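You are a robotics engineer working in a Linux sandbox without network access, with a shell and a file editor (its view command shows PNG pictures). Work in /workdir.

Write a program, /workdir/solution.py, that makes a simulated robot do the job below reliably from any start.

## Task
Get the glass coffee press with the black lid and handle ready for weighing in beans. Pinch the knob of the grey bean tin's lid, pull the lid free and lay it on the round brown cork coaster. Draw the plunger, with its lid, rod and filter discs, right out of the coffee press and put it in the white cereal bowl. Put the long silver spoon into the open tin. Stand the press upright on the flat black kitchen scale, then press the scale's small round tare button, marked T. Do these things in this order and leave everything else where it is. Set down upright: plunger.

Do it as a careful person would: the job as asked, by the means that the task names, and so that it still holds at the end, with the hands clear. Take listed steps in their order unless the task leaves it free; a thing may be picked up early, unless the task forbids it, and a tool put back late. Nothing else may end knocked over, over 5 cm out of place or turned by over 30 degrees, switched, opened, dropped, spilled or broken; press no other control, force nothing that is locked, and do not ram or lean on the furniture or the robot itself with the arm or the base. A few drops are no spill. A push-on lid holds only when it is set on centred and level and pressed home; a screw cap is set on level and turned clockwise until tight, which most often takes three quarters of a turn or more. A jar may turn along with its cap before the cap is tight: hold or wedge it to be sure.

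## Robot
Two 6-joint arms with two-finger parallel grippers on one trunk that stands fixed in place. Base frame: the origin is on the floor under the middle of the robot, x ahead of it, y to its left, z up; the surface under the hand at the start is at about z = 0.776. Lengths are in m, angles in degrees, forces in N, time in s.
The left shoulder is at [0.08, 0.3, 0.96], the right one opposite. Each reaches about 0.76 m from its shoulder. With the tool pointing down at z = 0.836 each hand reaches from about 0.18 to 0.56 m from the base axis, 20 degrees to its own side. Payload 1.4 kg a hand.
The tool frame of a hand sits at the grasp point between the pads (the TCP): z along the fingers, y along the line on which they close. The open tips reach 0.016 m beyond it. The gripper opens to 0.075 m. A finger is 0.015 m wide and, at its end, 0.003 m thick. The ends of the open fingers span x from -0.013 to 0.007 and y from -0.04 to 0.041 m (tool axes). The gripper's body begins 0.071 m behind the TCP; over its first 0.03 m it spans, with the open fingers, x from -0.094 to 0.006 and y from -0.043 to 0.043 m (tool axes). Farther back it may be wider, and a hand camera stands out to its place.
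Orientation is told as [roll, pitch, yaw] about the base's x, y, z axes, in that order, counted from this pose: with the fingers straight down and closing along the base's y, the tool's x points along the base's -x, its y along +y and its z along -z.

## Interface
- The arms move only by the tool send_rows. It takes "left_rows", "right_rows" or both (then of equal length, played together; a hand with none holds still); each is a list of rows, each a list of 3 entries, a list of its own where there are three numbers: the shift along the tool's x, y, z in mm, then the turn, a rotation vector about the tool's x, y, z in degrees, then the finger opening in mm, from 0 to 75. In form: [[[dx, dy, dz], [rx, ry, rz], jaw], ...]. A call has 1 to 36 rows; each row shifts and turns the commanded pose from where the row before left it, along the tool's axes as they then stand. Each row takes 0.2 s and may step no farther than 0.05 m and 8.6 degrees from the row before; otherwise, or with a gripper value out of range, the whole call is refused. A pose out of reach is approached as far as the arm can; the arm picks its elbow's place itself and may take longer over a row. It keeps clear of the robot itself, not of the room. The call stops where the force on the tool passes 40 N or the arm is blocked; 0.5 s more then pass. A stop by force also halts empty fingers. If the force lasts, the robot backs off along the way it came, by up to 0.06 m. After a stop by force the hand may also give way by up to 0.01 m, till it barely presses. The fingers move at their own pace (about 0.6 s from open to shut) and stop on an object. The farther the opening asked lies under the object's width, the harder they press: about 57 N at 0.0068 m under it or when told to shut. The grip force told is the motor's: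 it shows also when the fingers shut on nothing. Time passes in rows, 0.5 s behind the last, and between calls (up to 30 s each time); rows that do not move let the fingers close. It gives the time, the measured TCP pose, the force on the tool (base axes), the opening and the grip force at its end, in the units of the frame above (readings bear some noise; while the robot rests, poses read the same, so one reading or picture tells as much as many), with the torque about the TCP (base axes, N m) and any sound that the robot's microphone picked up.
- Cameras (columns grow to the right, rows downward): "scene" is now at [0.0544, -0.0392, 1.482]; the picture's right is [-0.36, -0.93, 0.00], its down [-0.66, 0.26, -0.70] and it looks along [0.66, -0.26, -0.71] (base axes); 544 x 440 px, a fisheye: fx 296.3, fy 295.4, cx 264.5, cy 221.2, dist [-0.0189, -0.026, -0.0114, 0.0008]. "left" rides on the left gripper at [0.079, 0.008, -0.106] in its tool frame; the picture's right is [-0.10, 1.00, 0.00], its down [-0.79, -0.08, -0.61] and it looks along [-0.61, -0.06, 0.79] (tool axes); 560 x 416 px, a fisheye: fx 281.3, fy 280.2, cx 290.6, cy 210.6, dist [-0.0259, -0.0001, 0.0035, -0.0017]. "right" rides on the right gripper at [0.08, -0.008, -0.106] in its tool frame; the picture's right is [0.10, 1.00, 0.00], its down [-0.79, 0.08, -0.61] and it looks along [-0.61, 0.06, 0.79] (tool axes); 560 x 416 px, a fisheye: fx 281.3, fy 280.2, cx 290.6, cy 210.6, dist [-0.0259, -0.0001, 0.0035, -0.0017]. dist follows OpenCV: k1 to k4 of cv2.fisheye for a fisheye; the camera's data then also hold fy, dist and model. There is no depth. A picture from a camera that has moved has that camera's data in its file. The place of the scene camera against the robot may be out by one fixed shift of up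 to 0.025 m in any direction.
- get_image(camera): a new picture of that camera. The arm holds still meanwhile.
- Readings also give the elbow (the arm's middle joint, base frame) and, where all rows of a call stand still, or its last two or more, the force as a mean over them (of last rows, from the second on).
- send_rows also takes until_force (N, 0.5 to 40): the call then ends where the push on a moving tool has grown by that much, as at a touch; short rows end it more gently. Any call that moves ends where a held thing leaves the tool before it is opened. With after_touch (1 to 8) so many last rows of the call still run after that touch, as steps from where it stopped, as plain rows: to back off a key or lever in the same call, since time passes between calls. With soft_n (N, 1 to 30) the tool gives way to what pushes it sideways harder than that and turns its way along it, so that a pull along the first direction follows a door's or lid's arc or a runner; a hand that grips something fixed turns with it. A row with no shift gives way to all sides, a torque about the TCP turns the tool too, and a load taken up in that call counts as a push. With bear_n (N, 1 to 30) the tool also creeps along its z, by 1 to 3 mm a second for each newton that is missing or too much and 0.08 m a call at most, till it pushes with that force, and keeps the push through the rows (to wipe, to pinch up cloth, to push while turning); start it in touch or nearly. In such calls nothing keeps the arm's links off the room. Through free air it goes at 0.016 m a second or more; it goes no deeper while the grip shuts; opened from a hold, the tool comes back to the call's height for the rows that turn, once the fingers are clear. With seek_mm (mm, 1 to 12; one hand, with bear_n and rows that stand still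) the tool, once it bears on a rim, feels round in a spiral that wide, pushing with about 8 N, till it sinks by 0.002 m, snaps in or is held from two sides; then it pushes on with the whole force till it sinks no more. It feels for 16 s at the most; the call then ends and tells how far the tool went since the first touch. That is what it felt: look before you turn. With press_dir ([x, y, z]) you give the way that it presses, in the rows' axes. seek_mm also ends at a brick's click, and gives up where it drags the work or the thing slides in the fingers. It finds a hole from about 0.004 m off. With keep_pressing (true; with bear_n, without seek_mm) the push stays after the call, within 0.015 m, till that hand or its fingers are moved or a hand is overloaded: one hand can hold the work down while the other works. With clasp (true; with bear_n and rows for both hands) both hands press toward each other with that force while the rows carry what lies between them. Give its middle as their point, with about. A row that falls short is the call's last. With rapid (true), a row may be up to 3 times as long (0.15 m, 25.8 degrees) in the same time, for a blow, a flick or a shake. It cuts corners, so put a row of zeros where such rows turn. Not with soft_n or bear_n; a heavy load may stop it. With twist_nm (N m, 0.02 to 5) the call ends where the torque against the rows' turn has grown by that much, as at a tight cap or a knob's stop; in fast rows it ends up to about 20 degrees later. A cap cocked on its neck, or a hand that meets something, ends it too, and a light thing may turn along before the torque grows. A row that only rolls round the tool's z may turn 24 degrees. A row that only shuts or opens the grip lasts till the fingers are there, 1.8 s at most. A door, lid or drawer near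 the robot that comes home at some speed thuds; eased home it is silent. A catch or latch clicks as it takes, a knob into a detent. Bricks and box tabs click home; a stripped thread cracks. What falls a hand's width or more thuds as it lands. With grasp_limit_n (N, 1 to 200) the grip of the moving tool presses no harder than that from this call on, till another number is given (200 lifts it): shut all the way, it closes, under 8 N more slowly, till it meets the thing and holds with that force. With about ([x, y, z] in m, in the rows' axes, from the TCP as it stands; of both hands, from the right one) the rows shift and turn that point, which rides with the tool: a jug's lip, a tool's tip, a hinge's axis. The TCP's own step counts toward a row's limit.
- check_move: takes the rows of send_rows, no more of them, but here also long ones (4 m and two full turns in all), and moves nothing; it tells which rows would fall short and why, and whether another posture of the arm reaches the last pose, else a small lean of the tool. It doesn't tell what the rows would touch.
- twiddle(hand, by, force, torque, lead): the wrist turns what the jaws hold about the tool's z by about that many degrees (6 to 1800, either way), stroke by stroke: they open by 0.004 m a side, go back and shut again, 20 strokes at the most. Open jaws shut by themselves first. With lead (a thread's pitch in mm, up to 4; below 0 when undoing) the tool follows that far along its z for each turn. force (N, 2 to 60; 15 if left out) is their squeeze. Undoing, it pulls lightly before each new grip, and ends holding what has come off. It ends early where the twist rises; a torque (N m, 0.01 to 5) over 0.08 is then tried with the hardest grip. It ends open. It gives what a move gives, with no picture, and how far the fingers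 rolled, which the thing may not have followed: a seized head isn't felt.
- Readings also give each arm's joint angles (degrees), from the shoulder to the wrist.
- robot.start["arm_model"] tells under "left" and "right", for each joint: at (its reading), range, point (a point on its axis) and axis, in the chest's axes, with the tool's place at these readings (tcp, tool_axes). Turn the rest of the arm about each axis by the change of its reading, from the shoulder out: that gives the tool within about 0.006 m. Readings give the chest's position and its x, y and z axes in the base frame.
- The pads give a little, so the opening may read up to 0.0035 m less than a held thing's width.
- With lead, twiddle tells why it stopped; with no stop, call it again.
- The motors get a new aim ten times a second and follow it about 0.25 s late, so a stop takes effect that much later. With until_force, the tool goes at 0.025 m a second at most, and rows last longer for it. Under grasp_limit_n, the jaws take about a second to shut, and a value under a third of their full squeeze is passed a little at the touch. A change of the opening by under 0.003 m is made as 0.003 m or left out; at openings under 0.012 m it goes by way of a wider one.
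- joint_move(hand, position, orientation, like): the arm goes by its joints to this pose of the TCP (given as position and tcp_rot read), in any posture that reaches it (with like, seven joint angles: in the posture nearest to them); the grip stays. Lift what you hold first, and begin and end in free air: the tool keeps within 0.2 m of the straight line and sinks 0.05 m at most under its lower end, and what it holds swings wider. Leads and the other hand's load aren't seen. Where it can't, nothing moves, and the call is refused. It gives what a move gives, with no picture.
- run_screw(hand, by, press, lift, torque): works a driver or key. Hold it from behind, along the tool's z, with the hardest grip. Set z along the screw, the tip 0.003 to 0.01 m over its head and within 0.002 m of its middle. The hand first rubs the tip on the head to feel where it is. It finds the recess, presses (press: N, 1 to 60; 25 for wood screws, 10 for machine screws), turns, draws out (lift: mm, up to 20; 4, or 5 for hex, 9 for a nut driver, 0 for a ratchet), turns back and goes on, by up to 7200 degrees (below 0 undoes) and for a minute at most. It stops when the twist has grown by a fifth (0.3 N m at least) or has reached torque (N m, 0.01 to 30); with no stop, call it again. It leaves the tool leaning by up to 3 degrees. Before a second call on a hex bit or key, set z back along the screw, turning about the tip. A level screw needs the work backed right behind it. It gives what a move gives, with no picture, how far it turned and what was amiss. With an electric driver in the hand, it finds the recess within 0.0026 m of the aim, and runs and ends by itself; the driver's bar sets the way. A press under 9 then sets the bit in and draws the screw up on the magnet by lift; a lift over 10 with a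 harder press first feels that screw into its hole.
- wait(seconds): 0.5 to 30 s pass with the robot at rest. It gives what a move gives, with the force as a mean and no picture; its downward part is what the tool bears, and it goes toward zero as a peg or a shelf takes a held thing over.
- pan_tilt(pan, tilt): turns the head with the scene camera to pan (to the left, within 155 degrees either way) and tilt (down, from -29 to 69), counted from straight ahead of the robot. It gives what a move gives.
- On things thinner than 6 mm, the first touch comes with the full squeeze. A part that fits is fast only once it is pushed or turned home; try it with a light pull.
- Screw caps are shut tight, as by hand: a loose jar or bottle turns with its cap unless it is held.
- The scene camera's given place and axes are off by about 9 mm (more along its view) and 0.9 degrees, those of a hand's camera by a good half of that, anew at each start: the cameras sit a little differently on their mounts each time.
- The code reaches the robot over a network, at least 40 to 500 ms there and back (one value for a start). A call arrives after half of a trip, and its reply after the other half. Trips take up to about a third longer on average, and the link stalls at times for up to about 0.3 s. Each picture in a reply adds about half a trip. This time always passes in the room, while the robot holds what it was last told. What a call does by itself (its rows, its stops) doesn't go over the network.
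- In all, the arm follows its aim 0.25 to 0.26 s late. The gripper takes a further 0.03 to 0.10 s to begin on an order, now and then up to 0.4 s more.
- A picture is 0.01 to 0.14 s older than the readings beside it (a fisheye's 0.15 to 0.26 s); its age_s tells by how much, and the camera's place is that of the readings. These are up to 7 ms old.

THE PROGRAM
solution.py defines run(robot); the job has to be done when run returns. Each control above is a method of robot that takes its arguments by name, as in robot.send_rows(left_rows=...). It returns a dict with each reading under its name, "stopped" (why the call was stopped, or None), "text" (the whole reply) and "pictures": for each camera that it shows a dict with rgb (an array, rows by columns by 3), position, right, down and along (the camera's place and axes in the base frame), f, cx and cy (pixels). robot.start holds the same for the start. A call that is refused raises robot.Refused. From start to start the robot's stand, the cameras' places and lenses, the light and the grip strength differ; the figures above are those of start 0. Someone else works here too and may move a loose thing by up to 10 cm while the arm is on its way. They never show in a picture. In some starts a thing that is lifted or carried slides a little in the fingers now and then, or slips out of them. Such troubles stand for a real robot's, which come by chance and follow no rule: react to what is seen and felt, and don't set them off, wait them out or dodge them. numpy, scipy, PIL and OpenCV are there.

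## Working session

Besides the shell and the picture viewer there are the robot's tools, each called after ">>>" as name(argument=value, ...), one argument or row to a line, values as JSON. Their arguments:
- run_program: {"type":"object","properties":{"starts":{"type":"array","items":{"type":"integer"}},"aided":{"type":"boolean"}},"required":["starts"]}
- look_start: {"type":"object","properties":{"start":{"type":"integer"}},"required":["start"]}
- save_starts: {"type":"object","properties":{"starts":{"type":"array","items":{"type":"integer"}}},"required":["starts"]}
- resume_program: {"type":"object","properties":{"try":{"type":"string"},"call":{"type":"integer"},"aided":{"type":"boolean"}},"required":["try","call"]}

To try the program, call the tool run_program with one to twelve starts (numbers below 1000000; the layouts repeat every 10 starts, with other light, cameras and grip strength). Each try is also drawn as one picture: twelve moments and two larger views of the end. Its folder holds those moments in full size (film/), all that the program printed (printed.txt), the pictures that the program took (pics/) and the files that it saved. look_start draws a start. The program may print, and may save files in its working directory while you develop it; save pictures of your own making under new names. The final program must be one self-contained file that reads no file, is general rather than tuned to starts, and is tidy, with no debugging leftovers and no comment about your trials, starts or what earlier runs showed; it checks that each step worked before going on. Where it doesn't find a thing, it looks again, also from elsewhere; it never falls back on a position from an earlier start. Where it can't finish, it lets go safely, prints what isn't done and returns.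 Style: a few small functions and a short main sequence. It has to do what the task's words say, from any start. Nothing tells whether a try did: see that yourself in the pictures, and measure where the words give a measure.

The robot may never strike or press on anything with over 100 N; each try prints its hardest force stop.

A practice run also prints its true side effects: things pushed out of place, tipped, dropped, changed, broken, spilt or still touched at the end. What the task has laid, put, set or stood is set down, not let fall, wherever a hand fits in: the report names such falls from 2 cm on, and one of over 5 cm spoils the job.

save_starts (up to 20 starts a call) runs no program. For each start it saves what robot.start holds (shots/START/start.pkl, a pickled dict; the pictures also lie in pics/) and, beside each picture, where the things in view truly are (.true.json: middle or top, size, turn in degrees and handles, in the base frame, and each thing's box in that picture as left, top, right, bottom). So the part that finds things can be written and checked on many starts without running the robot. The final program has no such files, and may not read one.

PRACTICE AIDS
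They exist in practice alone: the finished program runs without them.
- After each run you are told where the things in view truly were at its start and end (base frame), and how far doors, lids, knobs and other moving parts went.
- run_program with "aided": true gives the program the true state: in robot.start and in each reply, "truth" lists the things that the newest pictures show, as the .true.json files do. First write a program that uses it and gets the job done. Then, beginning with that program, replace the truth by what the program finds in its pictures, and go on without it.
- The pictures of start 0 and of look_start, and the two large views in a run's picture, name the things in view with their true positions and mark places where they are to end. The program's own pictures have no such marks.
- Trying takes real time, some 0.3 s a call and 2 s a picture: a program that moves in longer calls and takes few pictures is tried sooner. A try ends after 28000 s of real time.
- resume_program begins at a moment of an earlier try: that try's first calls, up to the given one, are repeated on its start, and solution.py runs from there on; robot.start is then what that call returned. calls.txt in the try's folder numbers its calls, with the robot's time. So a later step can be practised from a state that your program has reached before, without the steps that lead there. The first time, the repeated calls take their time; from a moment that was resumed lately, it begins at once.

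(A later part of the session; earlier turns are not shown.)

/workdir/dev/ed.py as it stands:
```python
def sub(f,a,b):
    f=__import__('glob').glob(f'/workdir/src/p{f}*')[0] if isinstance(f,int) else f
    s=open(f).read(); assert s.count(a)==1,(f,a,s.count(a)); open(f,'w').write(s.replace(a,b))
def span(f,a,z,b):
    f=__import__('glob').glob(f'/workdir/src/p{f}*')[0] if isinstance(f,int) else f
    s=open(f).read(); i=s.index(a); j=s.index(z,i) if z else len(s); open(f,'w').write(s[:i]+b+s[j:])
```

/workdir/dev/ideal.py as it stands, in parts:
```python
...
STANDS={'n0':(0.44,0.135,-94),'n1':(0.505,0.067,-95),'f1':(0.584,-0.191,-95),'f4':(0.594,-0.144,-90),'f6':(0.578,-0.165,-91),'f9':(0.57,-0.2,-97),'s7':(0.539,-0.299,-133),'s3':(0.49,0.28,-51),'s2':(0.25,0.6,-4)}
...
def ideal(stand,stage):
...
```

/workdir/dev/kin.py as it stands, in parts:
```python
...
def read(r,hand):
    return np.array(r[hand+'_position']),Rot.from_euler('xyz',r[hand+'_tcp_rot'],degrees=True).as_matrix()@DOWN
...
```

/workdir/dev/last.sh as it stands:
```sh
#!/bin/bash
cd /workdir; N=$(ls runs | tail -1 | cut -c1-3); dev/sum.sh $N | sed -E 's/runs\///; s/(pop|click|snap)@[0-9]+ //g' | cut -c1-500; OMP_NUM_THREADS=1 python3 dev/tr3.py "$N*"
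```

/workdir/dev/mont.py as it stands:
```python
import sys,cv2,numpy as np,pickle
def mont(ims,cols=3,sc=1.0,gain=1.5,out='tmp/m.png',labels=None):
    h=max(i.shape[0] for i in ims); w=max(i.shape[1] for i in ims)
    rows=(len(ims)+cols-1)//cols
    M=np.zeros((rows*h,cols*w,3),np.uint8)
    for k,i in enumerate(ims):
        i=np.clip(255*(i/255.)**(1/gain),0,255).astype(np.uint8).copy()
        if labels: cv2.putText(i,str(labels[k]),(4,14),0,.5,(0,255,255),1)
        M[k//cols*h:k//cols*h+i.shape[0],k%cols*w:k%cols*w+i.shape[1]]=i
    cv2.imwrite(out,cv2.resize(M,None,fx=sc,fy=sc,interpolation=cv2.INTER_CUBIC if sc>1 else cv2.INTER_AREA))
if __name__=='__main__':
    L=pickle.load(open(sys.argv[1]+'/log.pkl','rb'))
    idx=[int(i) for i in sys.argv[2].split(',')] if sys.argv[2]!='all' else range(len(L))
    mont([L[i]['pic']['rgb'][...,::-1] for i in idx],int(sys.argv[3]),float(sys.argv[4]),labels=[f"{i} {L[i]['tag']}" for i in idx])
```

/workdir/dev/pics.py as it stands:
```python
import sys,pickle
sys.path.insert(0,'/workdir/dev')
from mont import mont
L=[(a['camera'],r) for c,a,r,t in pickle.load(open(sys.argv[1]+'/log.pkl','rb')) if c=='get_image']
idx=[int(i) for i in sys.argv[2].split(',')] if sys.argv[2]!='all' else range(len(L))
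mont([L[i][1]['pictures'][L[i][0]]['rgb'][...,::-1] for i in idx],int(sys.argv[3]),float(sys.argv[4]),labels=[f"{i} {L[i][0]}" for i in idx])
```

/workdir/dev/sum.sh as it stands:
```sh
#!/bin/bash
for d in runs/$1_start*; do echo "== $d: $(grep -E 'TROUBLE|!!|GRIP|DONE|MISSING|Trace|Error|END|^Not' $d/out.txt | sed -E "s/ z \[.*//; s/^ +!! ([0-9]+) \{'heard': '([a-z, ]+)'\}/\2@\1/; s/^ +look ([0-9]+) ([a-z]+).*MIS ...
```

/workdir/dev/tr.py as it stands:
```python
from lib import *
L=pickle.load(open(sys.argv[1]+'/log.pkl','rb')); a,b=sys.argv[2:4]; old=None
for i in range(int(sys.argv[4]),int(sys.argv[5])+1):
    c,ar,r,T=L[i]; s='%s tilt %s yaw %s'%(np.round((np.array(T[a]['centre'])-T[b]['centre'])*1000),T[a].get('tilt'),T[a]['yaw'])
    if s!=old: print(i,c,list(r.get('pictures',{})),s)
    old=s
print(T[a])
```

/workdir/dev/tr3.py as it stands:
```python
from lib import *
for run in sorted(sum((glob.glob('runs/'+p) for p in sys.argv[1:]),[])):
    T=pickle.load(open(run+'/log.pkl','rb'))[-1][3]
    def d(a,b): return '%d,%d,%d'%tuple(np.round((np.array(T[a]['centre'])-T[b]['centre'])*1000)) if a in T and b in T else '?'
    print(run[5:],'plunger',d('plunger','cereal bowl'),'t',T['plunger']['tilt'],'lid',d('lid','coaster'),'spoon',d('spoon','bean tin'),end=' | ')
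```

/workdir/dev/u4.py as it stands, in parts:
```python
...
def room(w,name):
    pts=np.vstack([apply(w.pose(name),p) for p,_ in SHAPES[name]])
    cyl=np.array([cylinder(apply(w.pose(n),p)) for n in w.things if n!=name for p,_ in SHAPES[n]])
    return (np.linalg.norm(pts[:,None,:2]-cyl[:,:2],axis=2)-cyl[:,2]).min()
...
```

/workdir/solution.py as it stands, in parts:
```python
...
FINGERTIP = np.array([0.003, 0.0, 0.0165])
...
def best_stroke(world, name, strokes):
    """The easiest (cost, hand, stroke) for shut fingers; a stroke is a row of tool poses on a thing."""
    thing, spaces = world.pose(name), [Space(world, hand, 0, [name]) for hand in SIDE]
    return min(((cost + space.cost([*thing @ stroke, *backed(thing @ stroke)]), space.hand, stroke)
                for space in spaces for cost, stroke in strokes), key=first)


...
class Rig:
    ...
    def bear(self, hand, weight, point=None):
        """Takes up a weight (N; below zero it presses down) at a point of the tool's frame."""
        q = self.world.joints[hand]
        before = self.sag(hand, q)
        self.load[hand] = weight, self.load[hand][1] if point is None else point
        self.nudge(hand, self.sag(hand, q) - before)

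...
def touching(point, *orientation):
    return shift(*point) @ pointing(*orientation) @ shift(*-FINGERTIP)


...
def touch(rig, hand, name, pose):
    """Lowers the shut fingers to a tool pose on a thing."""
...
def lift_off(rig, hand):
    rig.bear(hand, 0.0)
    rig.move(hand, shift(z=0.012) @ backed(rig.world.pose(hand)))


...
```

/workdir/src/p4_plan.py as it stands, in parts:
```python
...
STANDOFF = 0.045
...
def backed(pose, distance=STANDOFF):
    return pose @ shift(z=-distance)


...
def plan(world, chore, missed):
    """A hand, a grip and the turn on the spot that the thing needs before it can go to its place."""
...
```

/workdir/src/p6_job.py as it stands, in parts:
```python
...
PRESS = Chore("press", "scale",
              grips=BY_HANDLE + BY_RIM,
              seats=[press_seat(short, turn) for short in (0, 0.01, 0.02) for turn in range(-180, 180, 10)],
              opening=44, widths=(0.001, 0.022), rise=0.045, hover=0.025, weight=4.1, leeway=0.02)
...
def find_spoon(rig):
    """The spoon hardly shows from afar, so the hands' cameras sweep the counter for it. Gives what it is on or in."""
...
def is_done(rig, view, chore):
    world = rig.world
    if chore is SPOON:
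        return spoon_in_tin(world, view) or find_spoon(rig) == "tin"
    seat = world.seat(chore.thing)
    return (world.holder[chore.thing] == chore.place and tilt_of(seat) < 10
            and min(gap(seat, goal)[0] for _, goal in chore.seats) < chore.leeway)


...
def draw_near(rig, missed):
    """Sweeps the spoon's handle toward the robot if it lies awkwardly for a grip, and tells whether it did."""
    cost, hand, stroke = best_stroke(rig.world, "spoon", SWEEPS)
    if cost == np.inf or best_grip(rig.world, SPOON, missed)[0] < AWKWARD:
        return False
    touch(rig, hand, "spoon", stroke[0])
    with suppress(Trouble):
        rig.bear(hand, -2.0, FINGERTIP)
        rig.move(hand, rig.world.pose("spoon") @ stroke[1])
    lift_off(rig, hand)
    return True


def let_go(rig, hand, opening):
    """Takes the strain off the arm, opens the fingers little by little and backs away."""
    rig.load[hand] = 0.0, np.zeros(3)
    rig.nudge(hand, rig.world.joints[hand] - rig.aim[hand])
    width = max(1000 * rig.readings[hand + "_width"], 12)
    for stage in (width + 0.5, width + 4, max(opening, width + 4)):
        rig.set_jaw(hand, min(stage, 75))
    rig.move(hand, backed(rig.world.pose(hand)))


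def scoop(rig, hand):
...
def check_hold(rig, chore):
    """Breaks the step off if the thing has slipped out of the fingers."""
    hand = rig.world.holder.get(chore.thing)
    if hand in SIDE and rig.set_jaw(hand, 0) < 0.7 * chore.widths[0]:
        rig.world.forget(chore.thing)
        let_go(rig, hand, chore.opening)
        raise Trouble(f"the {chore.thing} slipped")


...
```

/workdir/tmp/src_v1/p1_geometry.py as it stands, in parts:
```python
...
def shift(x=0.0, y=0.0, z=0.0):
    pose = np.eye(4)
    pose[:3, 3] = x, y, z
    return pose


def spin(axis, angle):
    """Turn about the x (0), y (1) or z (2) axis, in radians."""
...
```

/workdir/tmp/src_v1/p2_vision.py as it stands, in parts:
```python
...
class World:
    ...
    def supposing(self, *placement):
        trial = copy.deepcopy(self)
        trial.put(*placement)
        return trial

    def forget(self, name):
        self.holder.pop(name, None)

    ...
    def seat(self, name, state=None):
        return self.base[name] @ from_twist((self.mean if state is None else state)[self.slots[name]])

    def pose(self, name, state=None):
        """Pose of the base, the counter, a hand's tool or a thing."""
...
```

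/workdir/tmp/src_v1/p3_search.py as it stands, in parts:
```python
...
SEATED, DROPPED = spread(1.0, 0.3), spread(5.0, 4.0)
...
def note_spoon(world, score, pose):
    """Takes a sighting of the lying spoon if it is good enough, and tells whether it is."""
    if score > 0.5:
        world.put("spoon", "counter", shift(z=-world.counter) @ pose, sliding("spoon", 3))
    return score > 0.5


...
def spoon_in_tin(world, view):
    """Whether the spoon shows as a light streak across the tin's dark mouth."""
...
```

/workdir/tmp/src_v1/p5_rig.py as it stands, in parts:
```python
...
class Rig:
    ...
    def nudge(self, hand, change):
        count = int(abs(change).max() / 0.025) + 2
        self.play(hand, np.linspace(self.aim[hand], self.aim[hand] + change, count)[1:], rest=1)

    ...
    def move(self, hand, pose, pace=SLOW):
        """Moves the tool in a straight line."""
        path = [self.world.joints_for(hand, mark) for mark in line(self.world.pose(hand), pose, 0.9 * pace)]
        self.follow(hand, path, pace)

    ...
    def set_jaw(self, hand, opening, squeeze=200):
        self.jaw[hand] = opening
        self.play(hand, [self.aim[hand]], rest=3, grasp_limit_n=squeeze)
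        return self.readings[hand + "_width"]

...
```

```bash
cd /workdir && cd dev && python3 - <<'E'
from ed import *
sub(6,'''opens the fingers little by little and backs away."""''','''opens the fingers little by little and backs away, never downward."""''')
sub(6,'''        rig.set_jaw(hand, min(stage, 75))
    rig.move(hand, backed(rig.world.pose(hand)))
''','''        rig.set_jaw(hand, min(stage, 75))
    tool = rig.world.pose(hand)
    rig.move(hand, shift(z=2 * STANDOFF * max(tool[2, 2], 0)) @ backed(tool))
''')
E
cd ..; sed -n '/DONE plunger/,/DONE spoon/p' runs/049_start27/out.txt | grep -E 'look|search|spoon T' | sed -E 's/(look [0-9]+ [a-z]+).*/\1/; s/search \[(\([^)]*\)).*/\1/' | tr -d '\n' | sed 's/  */ /g'
```

```text
 look 18 scene look 19 right (0.46, [0.67, -0.27]) look 20 right (0.51, [0.68, -0.26]) look 21 right (0.7, [0.69, -0.25]) look 22 right (0.51, [0.71, -0.23]) spoon True 0.70 (0,7,-5 y3) look 23 right spoon True 0.83 (-1,8,-5 y0) look 24 right spoon True 0.66 (0,7,-5 y0) look 25 scene look 26 right (0.52, [0.64, -0.24]) look 27 right (0.47, [0.64, -0.25]) look 28 right (0.58, [0.65, -0.23]) look 29 right (0.58, [0.65, -0.22]) look 30 left (0.43, [0.9, 0.29]) look 31 left (0.51, [0.64, -0.22]) look 32 left (0.61, [0.65, -0.21]) look 33 left (0.6, [0.65, -0.21]) spoon True 0.61 (7,23,-7 y3) look 34 right spoon True 0.67 (8,23,-7 y0) look 35 right spoon True 0.66 (7,23,-7 y0) look 36 scene look 37 right (0.51, [0.64, -0.24]) look 38 right (0.5, [0.63, -0.26]) look 39 right (0.56, [0.65, -0.23]) look 40 right (0.6, [0.65, -0.22]) spoon True 0.60 (8,12,-6 y3) look 41 right spoon True 0.67 (4,15,-6 y3) look 42 right spoon True 0.65 (4,15,-6 y0) look 43 scene look 44 right (0.44, [0.32, -0.78]) look 45 right (0.5, [0.18, -0.36]) look 46 right (0.54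, [0.61, -0.23]) look 47 right (0.58, [0.62, -0.2]) look 48 left (0.42, [0.77, 0.21]) look 49 left (0.49, [0.62, -0.2]) look 50 left (0.53, [0.48, -0.0]) look 51 left (0.5, [0.16, -0.38]) look 52 right (0.45, [0.42, -0.79]) look 53 right (0.43, [0.28, -0.79]) look 54 right (0.41, [0.82, 0.2]) look 55 right (0.55, [0.75, 0.14]) look 56 left (0.42, [0.77, 0.27]) look 57 left (0.47, [0.77, 0.23]) look 58 left (0.46, [0.51, -0.55]) look 59 left (0.46, [0.51, -0.55]) spoon True 0.58 (4,12,-6 y2 t0/14) look 60 right spoon True 0.64 (4,12,-6 y2 t0/14) look 61 right spoon True 0.64 (4,12,-6 y2 t0/14) look 62 right look 63 right look 64 scene look 65 right look 66 scene
```

```bash
cd /workdir && OMP_NUM_THREADS=1 python3 dev/pics.py runs/049_start27 21,29,32,47,49,55,34,41,60 3 0.85
```

```text
(no output)
```

View /workdir/tmp/m.png

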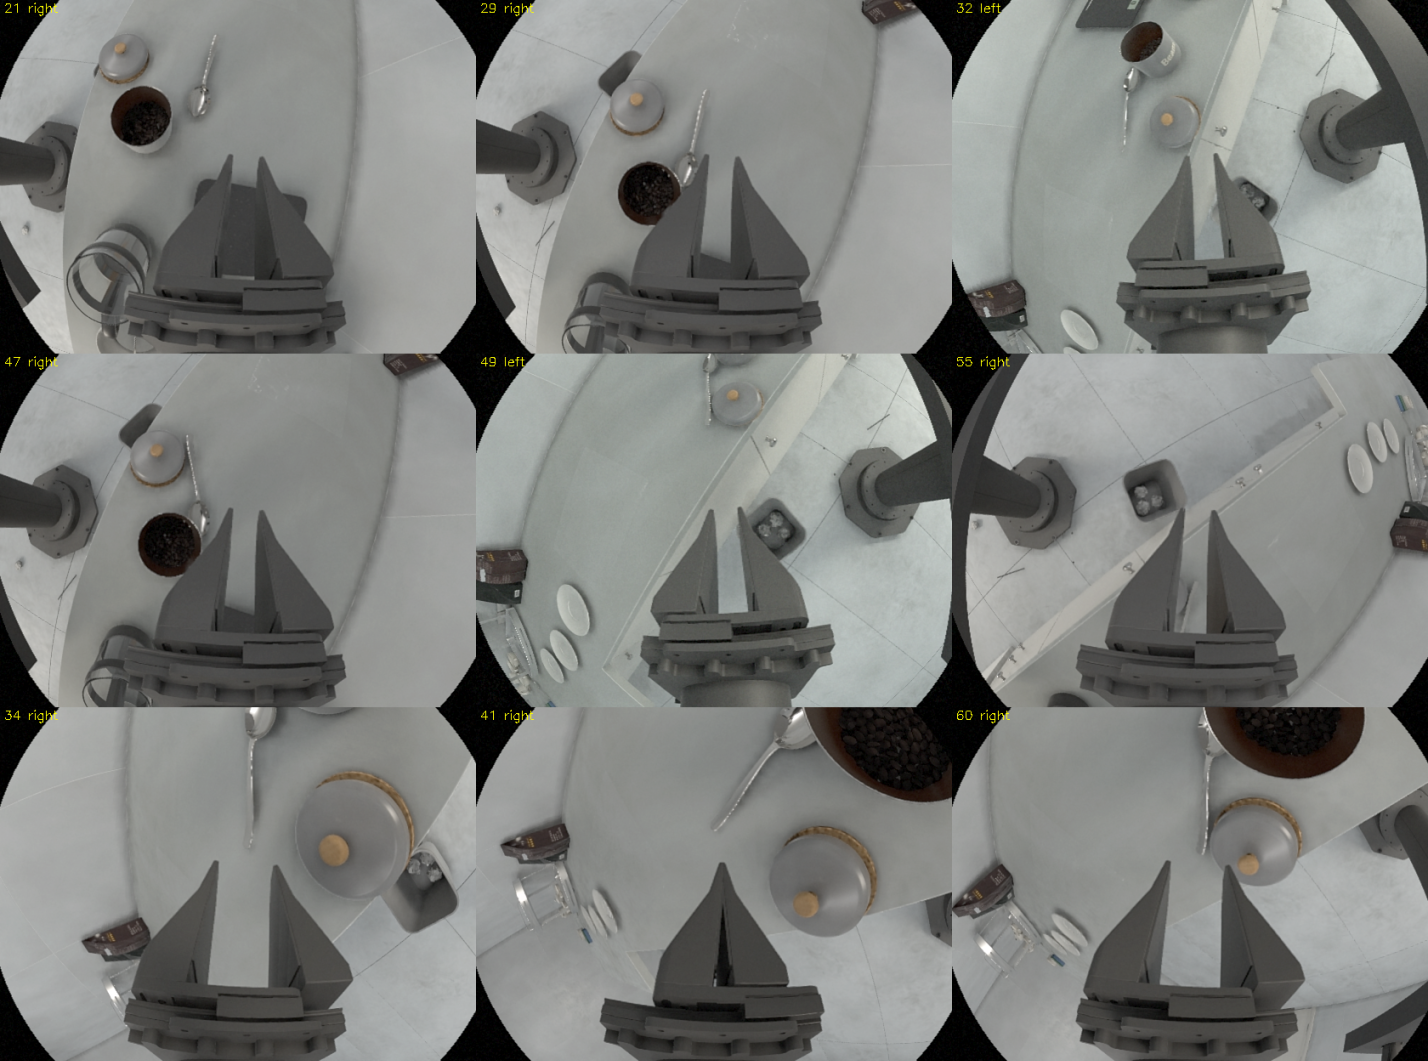

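```bash
cd /workdir && cat > dev/force_far.py <<'E'

_dn=draw_near; _once=[]
def draw_near(rig,missed):
    if _once: return _dn(rig,missed)
    _once.append(1)
    for d in (0.06,0.05,0.04,0.03,0.02):
        S=[((tilt+abs(k))/60,[touching([-0.05+0.6*y,y+0.008,0.006],90+k,tilt+s,r) for y,s in ((0,-8),(d,0))]) for r in (-90,90) for k in range(-45,46,15) for tilt in range(25,66,5)]
        cost,hand,stroke=best_stroke(rig.world,'spoon',S)
        if cost<np.inf: break
    print('GRIP push out',d)
    touch(rig,hand,'spoon',stroke[0]); rig.bear(hand,-2.0,FINGERTIP)
    with suppress(Trouble): rig.move(hand,rig.world.pose('spoon')@stroke[1])
    lift_off(rig,hand)
    return True
E
cat src/p*.py dev/debug.py dev/force_far.py > solution.py; python3 -c "import solution"
```

```text
(no output)
```

>>> run_program(
  starts=[1081,1034,1025,1059],
  aided=true,
)

```text
start 1081: the program ran to its end; ended at 374 s after 194 calls; force stops 0; side effects: none; picture: runs/050_start1081/film.png
truly, at the start (base frame, m): bean tin middle [0.584, -0.191, 0.826], turned -95.0 degrees; plunger middle [0.565, -0.41, 0.905], turned -95.0 degrees; cereal bowl middle [0.58, -0.592, 0.815], turned -95.0 degrees; spoon middle [0.675, -0.068, 0.79], turned -95.0 degrees; coffee press middle [0.563, -0.437, 0.868], turned -95.0 degrees; kitchen scale pan top [0.808, -0.361, 0.799], turned -95.0 degrees; lid middle [0.584, -0.191, 0.879], turned -95.0 degrees; coaster middle [0.509, -0.064, 0.784], turned -95.0 degrees; clear plastic bag middle [0.728, 0.328, 0.782], its own corners [[0.593, 0.483, 0.783], [0.605, 0.159, 0.783], [0.863, 0.168, 0.784], [0.851, 0.493, 0.783]], 100% lying open; kitchen scale middle [0.79, -0.359, 0.79], turned -95.0 degrees; saucer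 middle [0.682, 0.599, 0.792], turned -15.0 degrees
truly, at the end (base frame, m): bean tin middle [0.585, -0.19, 0.826], turned -94.0 degrees; plunger middle [0.582, -0.594, 0.898], turned -119.0 degrees; cereal bowl middle [0.58, -0.592, 0.815], turned -95.0 degrees; spoon middle [0.607, -0.174, 0.857], turned -135.0 degrees; coffee press middle [0.798, -0.387, 0.886], turned -105.0 degrees; kitchen scale pan top [0.808, -0.361, 0.799], turned -95.0 degrees; kitchen scale tare button middle [0.7, -0.407, 0.8], slid to -0.0 (shut 0.0, open 0.002)
truly, parts that move: kitchen scale tare button slides from 0 (shut) to 2 (open) mm: -0 at the start, -0 to 2 on the way, -0 at the end; kettle switch turns from 0 (shut) to 14 (open) degrees: 0 at the start, 0 to 0 on the way, 0 at the end; kettle lid turns from 0 (shut) to 82 (open) degrees: -0 at the start, -0 to -0 on the way, -0 at the end; top cutlery unit drawer slides from 0 (shut) to 437 (open) mm: 0 at the start, 0 to 0 on the way, 0 at the end; dry goods cupboard door turns from 0 (shut) to 90 (open) degrees: 0 at the start, 0 to 0 on the way, 0 at the end; second cutlery unit drawer slides from 0 (shut) to 437 (open) mm: 0 at the start, 0 to 0 on the way, 0 at the end

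start 1034: the program ran to its end; ended at 502 s after 266 calls; force stops 0; side effects: none; picture: runs/050_start1034/film.png
truly, at the start (base frame, m): bean tin middle [0.594, -0.144, 0.828], turned -90.0 degrees; plunger middle [0.595, -0.364, 0.906], turned -90.0 degrees; cereal bowl middle [0.626, -0.544, 0.817], turned -90.0 degrees; spoon middle [0.674, -0.014, 0.791], turned -90.0 degrees; coffee press middle [0.595, -0.391, 0.869], turned -90.0 degrees; kitchen scale pan top [0.833, -0.294, 0.801], turned -90.0 degrees; lid middle [0.594, -0.144, 0.881], turned -90.0 degrees; coaster middle [0.509, -0.025, 0.786], turned -90.0 degrees; clear plastic bag middle [0.692, 0.385, 0.783], its own corners [[0.544, 0.528, 0.785], [0.585, 0.206, 0.784], [0.841, 0.238, 0.785], [0.8, 0.56, 0.785]], 100% lying open; saucer middle [0.623, 0.651, 0.793], turned -10.0 degrees; kitchen scale middle [0.815, -0.294, 0.792], turned -90.0 degrees
truly, at the end (base frame, m): bean tin middle [0.595, -0.144, 0.828], turned -90.0 degrees; plunger middle [0.627, -0.545, 0.899], turned -99.0 degrees; cereal bowl middle [0.626, -0.544, 0.817], turned -90.0 degrees; spoon middle [0.605, -0.118, 0.859], turned -99.0 degrees; coffee press middle [0.813, -0.32, 0.887], turned -99.0 degrees; kitchen scale pan top [0.833, -0.294, 0.801], turned -90.0 degrees; kitchen scale tare button middle [0.729, -0.349, 0.802], slid to -0.0 (shut 0.0, open 0.002)
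truly, parts that move: kitchen scale tare button slides from 0 (shut) to 2 (open) mm: -0 at the start, -0 to 2 on the way, -0 at the end; kettle switch turns from 0 (shut) to 14 (open) degrees: 0 at the start, 0 to 0 on the way, 0 at the end; kettle lid turns from 0 (shut) to 82 (open) degrees: -0 at the start, -0 to -0 on the way, -0 at the end; top cutlery unit drawer slides from 0 (shut) to 437 (open) mm: 0 at the start, 0 to 0 on the way, 0 at the end; dry goods cupboard door turns from 0 (shut) to 90 (open) degrees: 0 at the start, 0 to 0 on the way, 0 at the end; second cutlery unit drawer slides from 0 (shut) to 437 (open) mm: 0 at the start, 0 to 0 on the way, 0 at the end

start 1025: the program ran to its end; ended at 449 s after 238 calls; force stops 0; side effects: none; picture: runs/050_start1025/film.png
truly, at the start (base frame, m): bean tin middle [0.591, -0.162, 0.827], turned -91.0 degrees; plunger middle [0.586, -0.382, 0.905], turned -91.0 degrees; cereal bowl middle [0.612, -0.563, 0.816], turned -91.0 degrees; spoon middle [0.674, -0.034, 0.791], turned -91.0 degrees; coffee press middle [0.585, -0.409, 0.869], turned -91.0 degrees; kitchen scale pan top [0.825, -0.317, 0.8], turned -91.0 degrees; lid middle [0.591, -0.162, 0.88], turned -91.0 degrees; coaster middle [0.508, -0.04, 0.785], turned -91.0 degrees; clear plastic bag middle [0.702, 0.365, 0.783], its own corners [[0.558, 0.511, 0.784], [0.591, 0.188, 0.783], [0.847, 0.214, 0.785], [0.815, 0.537, 0.784]], 100% lying open; saucer middle [0.64, 0.632, 0.793], turned -11.0 degrees; kitchen scale middle [0.807, -0.317, 0.791], turned -91.0 degrees
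truly, at the end (base frame, m): bean tin middle [0.592, -0.16, 0.827], turned -91.0 degrees; plunger middle [0.61, -0.564, 0.899], turned -108.0 degrees; cereal bowl middle [0.612, -0.563, 0.816], turned -90.0 degrees; spoon middle [0.592, -0.131, 0.858], turned -106.0 degrees; coffee press middle [0.807, -0.346, 0.887], turned -101.0 degrees; kitchen scale pan top [0.825, -0.317, 0.8], turned -91.0 degrees; kitchen scale tare button middle [0.72, -0.37, 0.801], slid to -0.0 (shut 0.0, open 0.002)
truly, parts that move: kitchen scale tare button slides from 0 (shut) to 2 (open) mm: -0 at the start, -0 to 2 on the way, -0 at the end; kettle switch turns from 0 (shut) to 14 (open) degrees: 0 at the start, 0 to 0 on the way, 0 at the end; kettle lid turns from 0 (shut) to 82 (open) degrees: -0 at the start, -0 to -0 on the way, -0 at the end; top cutlery unit drawer slides from 0 (shut) to 437 (open) mm: 0 at the start, 0 to 0 on the way, 0 at the end; dry goods cupboard door turns from 0 (shut) to 90 (open) degrees: 0 at the start, 0 to 0 on the way, 0 at the end; second cutlery unit drawer slides from 0 (shut) to 437 (open) mm: 0 at the start, 0 to 0 on the way, 0 at the end

start 1059: the program ran to its end; ended at 373 s after 196 calls; force stops 0; side effects: none; picture: runs/050_start1059/film.png
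truly, at the start (base frame, m): bean tin middle [0.569, -0.204, 0.827], turned -97.0 degrees; plunger middle [0.543, -0.422, 0.905], turned -97.0 degrees; cereal bowl middle [0.551, -0.605, 0.816], turned -97.0 degrees; spoon middle [0.664, -0.084, 0.79], turned -97.0 degrees; coffee press middle [0.54, -0.449, 0.868], turned -97.0 degrees; kitchen scale pan top [0.788, -0.381, 0.8], turned -97.0 degrees; lid middle [0.569, -0.204, 0.88], turned -97.0 degrees; coaster middle [0.499, -0.075, 0.785], turned -97.0 degrees; clear plastic bag middle [0.731, 0.31, 0.782], its own corners [[0.602, 0.469, 0.784], [0.603, 0.145, 0.783], [0.861, 0.145, 0.784], [0.86, 0.47, 0.784]], 100% lying open; kitchen scale middle [0.77, -0.379, 0.791], turned -97.0 degrees; saucer middle [0.695, 0.582, 0.792], turned -17.0 degrees
truly, at the end (base frame, m): bean tin middle [0.57, -0.204, 0.827], turned -97.0 degrees; plunger middle [0.553, -0.606, 0.898], turned -120.0 degrees; cereal bowl middle [0.551, -0.605, 0.816], turned -97.0 degrees; spoon middle [0.573, -0.175, 0.858], turned -113.0 degrees; coffee press middle [0.788, -0.41, 0.886], turned -108.0 degrees; kitchen scale pan top [0.788, -0.381, 0.8], turned -97.0 degrees; kitchen scale tare button middle [0.678, -0.424, 0.801], slid to -0.0 (shut 0.0, open 0.002)
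truly, parts that move: kitchen scale tare button slides from 0 (shut) to 2 (open) mm: -0 at the start, -0 to 2 on the way, -0 at the end; kettle switch turns from 0 (shut) to 14 (open) degrees: 0 at the start, 0 to 0 on the way, 0 at the end; kettle lid turns from 0 (shut) to 82 (open) degrees: -0 at the start, -0 to -0 on the way, -0 at the end; top cutlery unit drawer slides from 0 (shut) to 437 (open) mm: 0 at the start, 0 to 0 on the way, 0 at the end; second cutlery unit drawer slides from 0 (shut) to 437 (open) mm: 0 at the start, 0 to 0 on the way, 0 at the end
```

```bash
cd /workdir && dev/last.sh; N=$(ls runs | tail -1 | cut -c1-3); for d in runs/${N}_*; do echo $d; grep -E 'grip cost spoon|stroke spoon|push' $d/out.txt | uniq | cut -c1-70; OMP_NUM_THREADS=1 python3 dev/tr.py $d spoon "bean tin" 80 170 | grep -E ' -3[0-9]\.\]' | sed 's/send_rows \[\]//' | tr '\n' ';'; echo; done
```

```text
== 050_start1025: r [lid] r [plunger] o 0.06 l T: this grip doesn't reach the spoon l T: this grip doesn't reach the spoon l [spoon] r [press] [tare] END cpu 72 
== 050_start1034: r [lid] r [plunger] o 0.06 s T: this grip doesn't reach the spoon s r [spoon] r [press] [tare] END cpu 83 
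== 050_start1059: r [lid] r [plunger] o 0.06 l [spoon] r [press] [tare] END cpu 48 
== 050_start1081: r [lid] r [plunger] o 0.05 T: the spoon isn't where it was r [spoon] r [press] [tare] END cpu 46 
050_start1025 plunger -2,-1,83 t 1 lid 0,3,25 spoon 0,29,31 | 050_start1034 plunger 1,-1,82 t 2 lid 2,3,24 spoon 10,26,31 | 050_start1059 plunger 2,-1,82 t 2 lid 2,3,24 spoon 3,29,31 | 050_start1081 plunger 2,-2,83 t 2 lid 1,2,25 spoon 22,16,31 | runs/050_start1025
  stroke spoon 2.66 left [ 0.22  0.81 -0.54] [-0.05   0.008  0.006]
GRIP push out 0.06
  stroke spoon 2.15 left [ 0.    0.77 -0.64] [-0.075  0.014  0.004]
  grip cost spoon 5.58 left
  stroke spoon 2.21 left [ 0.18  0.68 -0.71] [-0.075  0.014  0.004]
  grip cost spoon 5.44 left
  stroke spoon 2.24 left [ 0.18  0.68 -0.71] [-0.075  0.014  0.004]
  grip cost spoon 5.62 left
80 pan_tilt [] [ 82. 128. -36.] tilt 0 yaw -91.0;169  [ 78. 128. -32.] tilt 51 yaw -104.0;170  [ 78. 128. -32.] tilt 52 yaw -104.0;
runs/050_start1034
  stroke spoon 2.62 left [ 0.22  0.81 -0.54] [-0.05   0.008  0.006]
GRIP push out 0.06
  stroke spoon 2.62 left [ 0.    0.82 -0.57] [-0.075  0.014  0.004]
  grip cost spoon 8.69 left
  stroke spoon 2.43 right [-0.18  0.68 -0.71] [-0.045  0.014  0.004]
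  grip cost spoon inf None
  stroke spoon 2.36 right [ 0.    0.82 -0.57] [-0.075  0.014  0.004]
  grip cost spoon 10.55 left
  stroke spoon 1.99 right [ 0.    0.5  -0.87] [-0.045  0.014  0.004]
  grip cost spoon 3.69 right
80  [ 79. 130. -37.] tilt 0 yaw -90.0;97  [ 81. 130. -36.] tilt 14 yaw -90.0;99  [127.  99. -36.] tilt 14 yaw -101.0;100  [127.  99. -36.] tilt 13 yaw -101.0;101  [121. 100. -37.] tilt 0 yaw -98.0;123  [123. 100. -36.] tilt 14 yaw -98.0;125  [100. 108. -36.] tilt 14 yaw -79.0;126  [ 99. 108. -36.] tilt 14 yaw -79.0;127  [ 97. 108. -36.] tilt 14 yaw -77.0;170  [ 96. 108. -36.] tilt 10 yaw -77.0;
runs/050_start1059
  stroke spoon 2.48 right [-0.33  0.58 -0.74] [-0.05   0.008  0.006]
GRIP push out 0.06
  stroke spoon 2.28 right [-0.18  0.68 -0.71] [-0.045  0.014  0.004]
  grip cost spoon 6.02 left
80 get_image ['right'] [ 94. 120. -37.] tilt 0 yaw -97.0;97  [ 94. 120. -37.] tilt 1 yaw -97.0;98  [ 96. 119. -36.] tilt 14 yaw -97.0;127  [ 93. 120. -34.] tilt 44 yaw -113.0;129  [ 95. 119. -34.] tilt 44 yaw -113.0;
runs/050_start1081
  stroke spoon inf left [ 0.21  0.21 -0.96] [-0.05   0.008  0.006]
  stroke spoon 3.22 right [-0.33  0.58 -0.74] [-0.05   0.008  0.006]
GRIP push out 0.05
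  stroke spoon 1.86 left [ 0.    0.64 -0.77] [-0.075  0.014  0.004]
  grip cost spoon 3.78 right
80 get_image ['scene'] [ 91. 124. -36.] tilt 0 yaw -95.0;97  [ 38. 178. -36.] tilt 1 yaw -88.0;98 get_image ['right'] [ 31. 180. -36.] tilt 5 yaw -84.0;99  [ 32. 181. -36.] tilt 0 yaw -84.0;125  [ 37. 183. -32.] tilt 53 yaw -97.0;126  [ 37. 183. -32.] tilt 52 yaw -97.0;127  [ 43. 181. -32.] tilt 52 yaw -98.0;
```

```bash
cd /workdir && sed -n '/DONE plunger/,/DONE spoon/p' runs/050_start1025/out.txt | grep -E 'spoon True|GRIP|TROUBLE|reach' | cut -c1-150 | sed -E 's/lag \[[^]]*\]//' | head -34
```

```text
  spoon True 0.64 (2,4,-4 y4)
GRIP push out 0.06
    . reach 96 l 181.8 err [-2  0  2] 0.4  Fz 2.4 w 0.0 q [ 26  35 113 -25 101  97]
  spoon True 0.61 (17,5,-5 y-4)
    . reach 98 l 184.2 err [-2  1  1] 0.1  Fz 1.6 w 0.0 q [ 20  57  85 -20  89  92]
  spoon True 0.61 (5,6,-5 y-4)
  spoon True 0.63 (-1,11,-6 y1)
GRIP spoon left z [ 0.34  0.47 -0.81] turn 0.0 cpu 42
    . reach 122 l 239.7 err [3 1 3] 0.4  Fz -0.2 w 0.032 q [ 18  47  69  28  80 109]
  spoon True 0.69 (-1,11,-6 y-3)
    . reach 124 l 241.9 err [ 3 -1  9] 1.0  Fz 0.1 w 0.032 q [ 20  65  50  27  80 105]
  spoon True 0.69 (0,11,-5 y-4)
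TROUBLE this grip doesn't reach the spoon
  spoon True 0.64 (-1,4,-6 y1)
GRIP spoon left z [ 0.34  0.47 -0.81] turn 0.0 cpu 55
    . reach 142 l 285.7 err [-1 -1 -1] 0.1  Fz -0.2 w 0.032 q [ 21  46  71  25  82 108]
  spoon True 0.69 (-1,4,-5 y-4)
    . reach 144 l 287.6 err [-2  1  1] 0.1  Fz 0.6 w 0.032 q [ 21  66  48  29  80 104]
  spoon True 0.70 (0,4,-5 y-4)
TROUBLE this grip doesn't reach the spoon
  spoon True 0.63 (-1,-5,-5 y1)
GRIP spoon left z [ 0.17  0.56 -0.81] turn 0.0 cpu 68
    . reach 162 l 330.8 err [1 0 0] 0.3  Fz -0.7 w 0.032 q [ 28  44  73  24  98 113]
  spoon True 0.70 (-1,-5,-5 y-2)
    . reach 164 l 332.7 err [0 3 2] 0.1  Fz 0.7 w 0.032 q [ 26  63  53  25  95 108]
  spoon True 0.69 (-1,-5,-5 y-2)
    . reach 175 l 352.0 err [ 2  1 -7] 0.8  Fz -1.9 w 0.0017 q [ 37  46  78 -33  94  40]
```

```bash
cd /workdir/dev && python3 - <<'E'
from ed import *
sub(3,'''    """Takes a sighting of the lying spoon if it is good enough, and tells whether it is."""
    if score > 0.5:
''','''    """Takes a sighting of the lying spoon if it is good enough, and tells whether it is."""
    world.forget("spoon")
    if score > 0.5:
''')
sub(6,'''        return spoon_in_tin(world, view) or find_spoon(rig) == "tin"
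''','''        return world.holder.get("spoon") != "counter" and (spoon_in_tin(world, view) or find_spoon(rig) == "tin")
''')
sub(6,'''        rig.move(hand, rig.world.pose("spoon") @ stroke[1])
    lift_off(rig, hand)
''','''        rig.move(hand, rig.world.pose("spoon") @ stroke[1])
    rig.world.forget("spoon")
    lift_off(rig, hand)
''')
sub(6,'''def let_go(rig, hand, opening):''','''def let_go(rig, hand, chore):''')
sub(6,'''    rig.load[hand] = 0.0, np.zeros(3)
    rig.nudge(hand, rig.world''','''    if chore.thing == "spoon" and rig.world.holder.get("spoon") == "counter":
        rig.world.forget("spoon")
    rig.load[hand] = 0.0, np.zeros(3)
    rig.nudge(hand, rig.world''')
sub(6,'max(opening, width + 4)','max(chore.opening, width + 4)')
p='/workdir/src/p6_job.py'; s=open(p).read(); print(s.count('let_go(rig, hand, chore.opening)')); open(p,'w').write(s.replace('let_go(rig, hand, chore.opening)','let_go(rig, hand, chore)'))
E
cd ..; grep -n "confirm(\|note_spoon(" src/*.py; cat > dev/u10.py <<'E'
from u4 import *
import collections
rng=np.random.default_rng(0)
for st in STANDS:
    C=collections.Counter()
    for k in range(14):
        w=ideal(st,3); w.mean[0]=0.78
        while True:
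            a=rng.uniform(0,6.28); d=rng.uniform(.05,.1); seat=w.seat('press')@shift(d*np.cos(a),d*np.sin(a))@spin(2,rng.normal()*.1)
            w2=w.supposing('press','counter',seat,SEATED)
            if room(w2,'press')>-0.03: break
        try:
            h,g,turn=plan(w2,PRESS,[]); C[('rim' if g[2,3]>.15 else 'handle')+(' turn' if turn else '')]+=1
        except Trouble: C['FAIL']+=1
    print(st,dict(C))
E
OMP_NUM_THREADS=1 python3 dev/u10.py
```

```text
3
src/p3_search.py:156:def note_spoon(world, score, pose):
src/p6_job.py:118:    if not note_spoon(world, score, pose):
src/p6_job.py:123:def confirm(rig, cameras, name):
src/p6_job.py:130:            verdicts.append(note_spoon(world, *SpoonSearch(world, view).sideways(world.pose(name))))
src/p6_job.py:161:        confirm(rig, [hand], stand)
src/p6_job.py:293:    confirm(rig, [hand, "scene"], chore.place)
n0 {'handle': 11, 'rim': 3}
n1 {'handle': 10, 'rim turn': 4}
f1 {'handle': 12, 'rim turn': 2}
f4 {'rim turn': 2, 'handle': 12}
f6 {'handle': 14}
f9 {'handle': 13, 'rim turn': 1}
s7 {'rim': 10, 'handle': 4}
s3 {'handle turn': 6, 'handle': 7, 'FAIL': 1}
s2 {'handle': 11, 'rim': 3}
```

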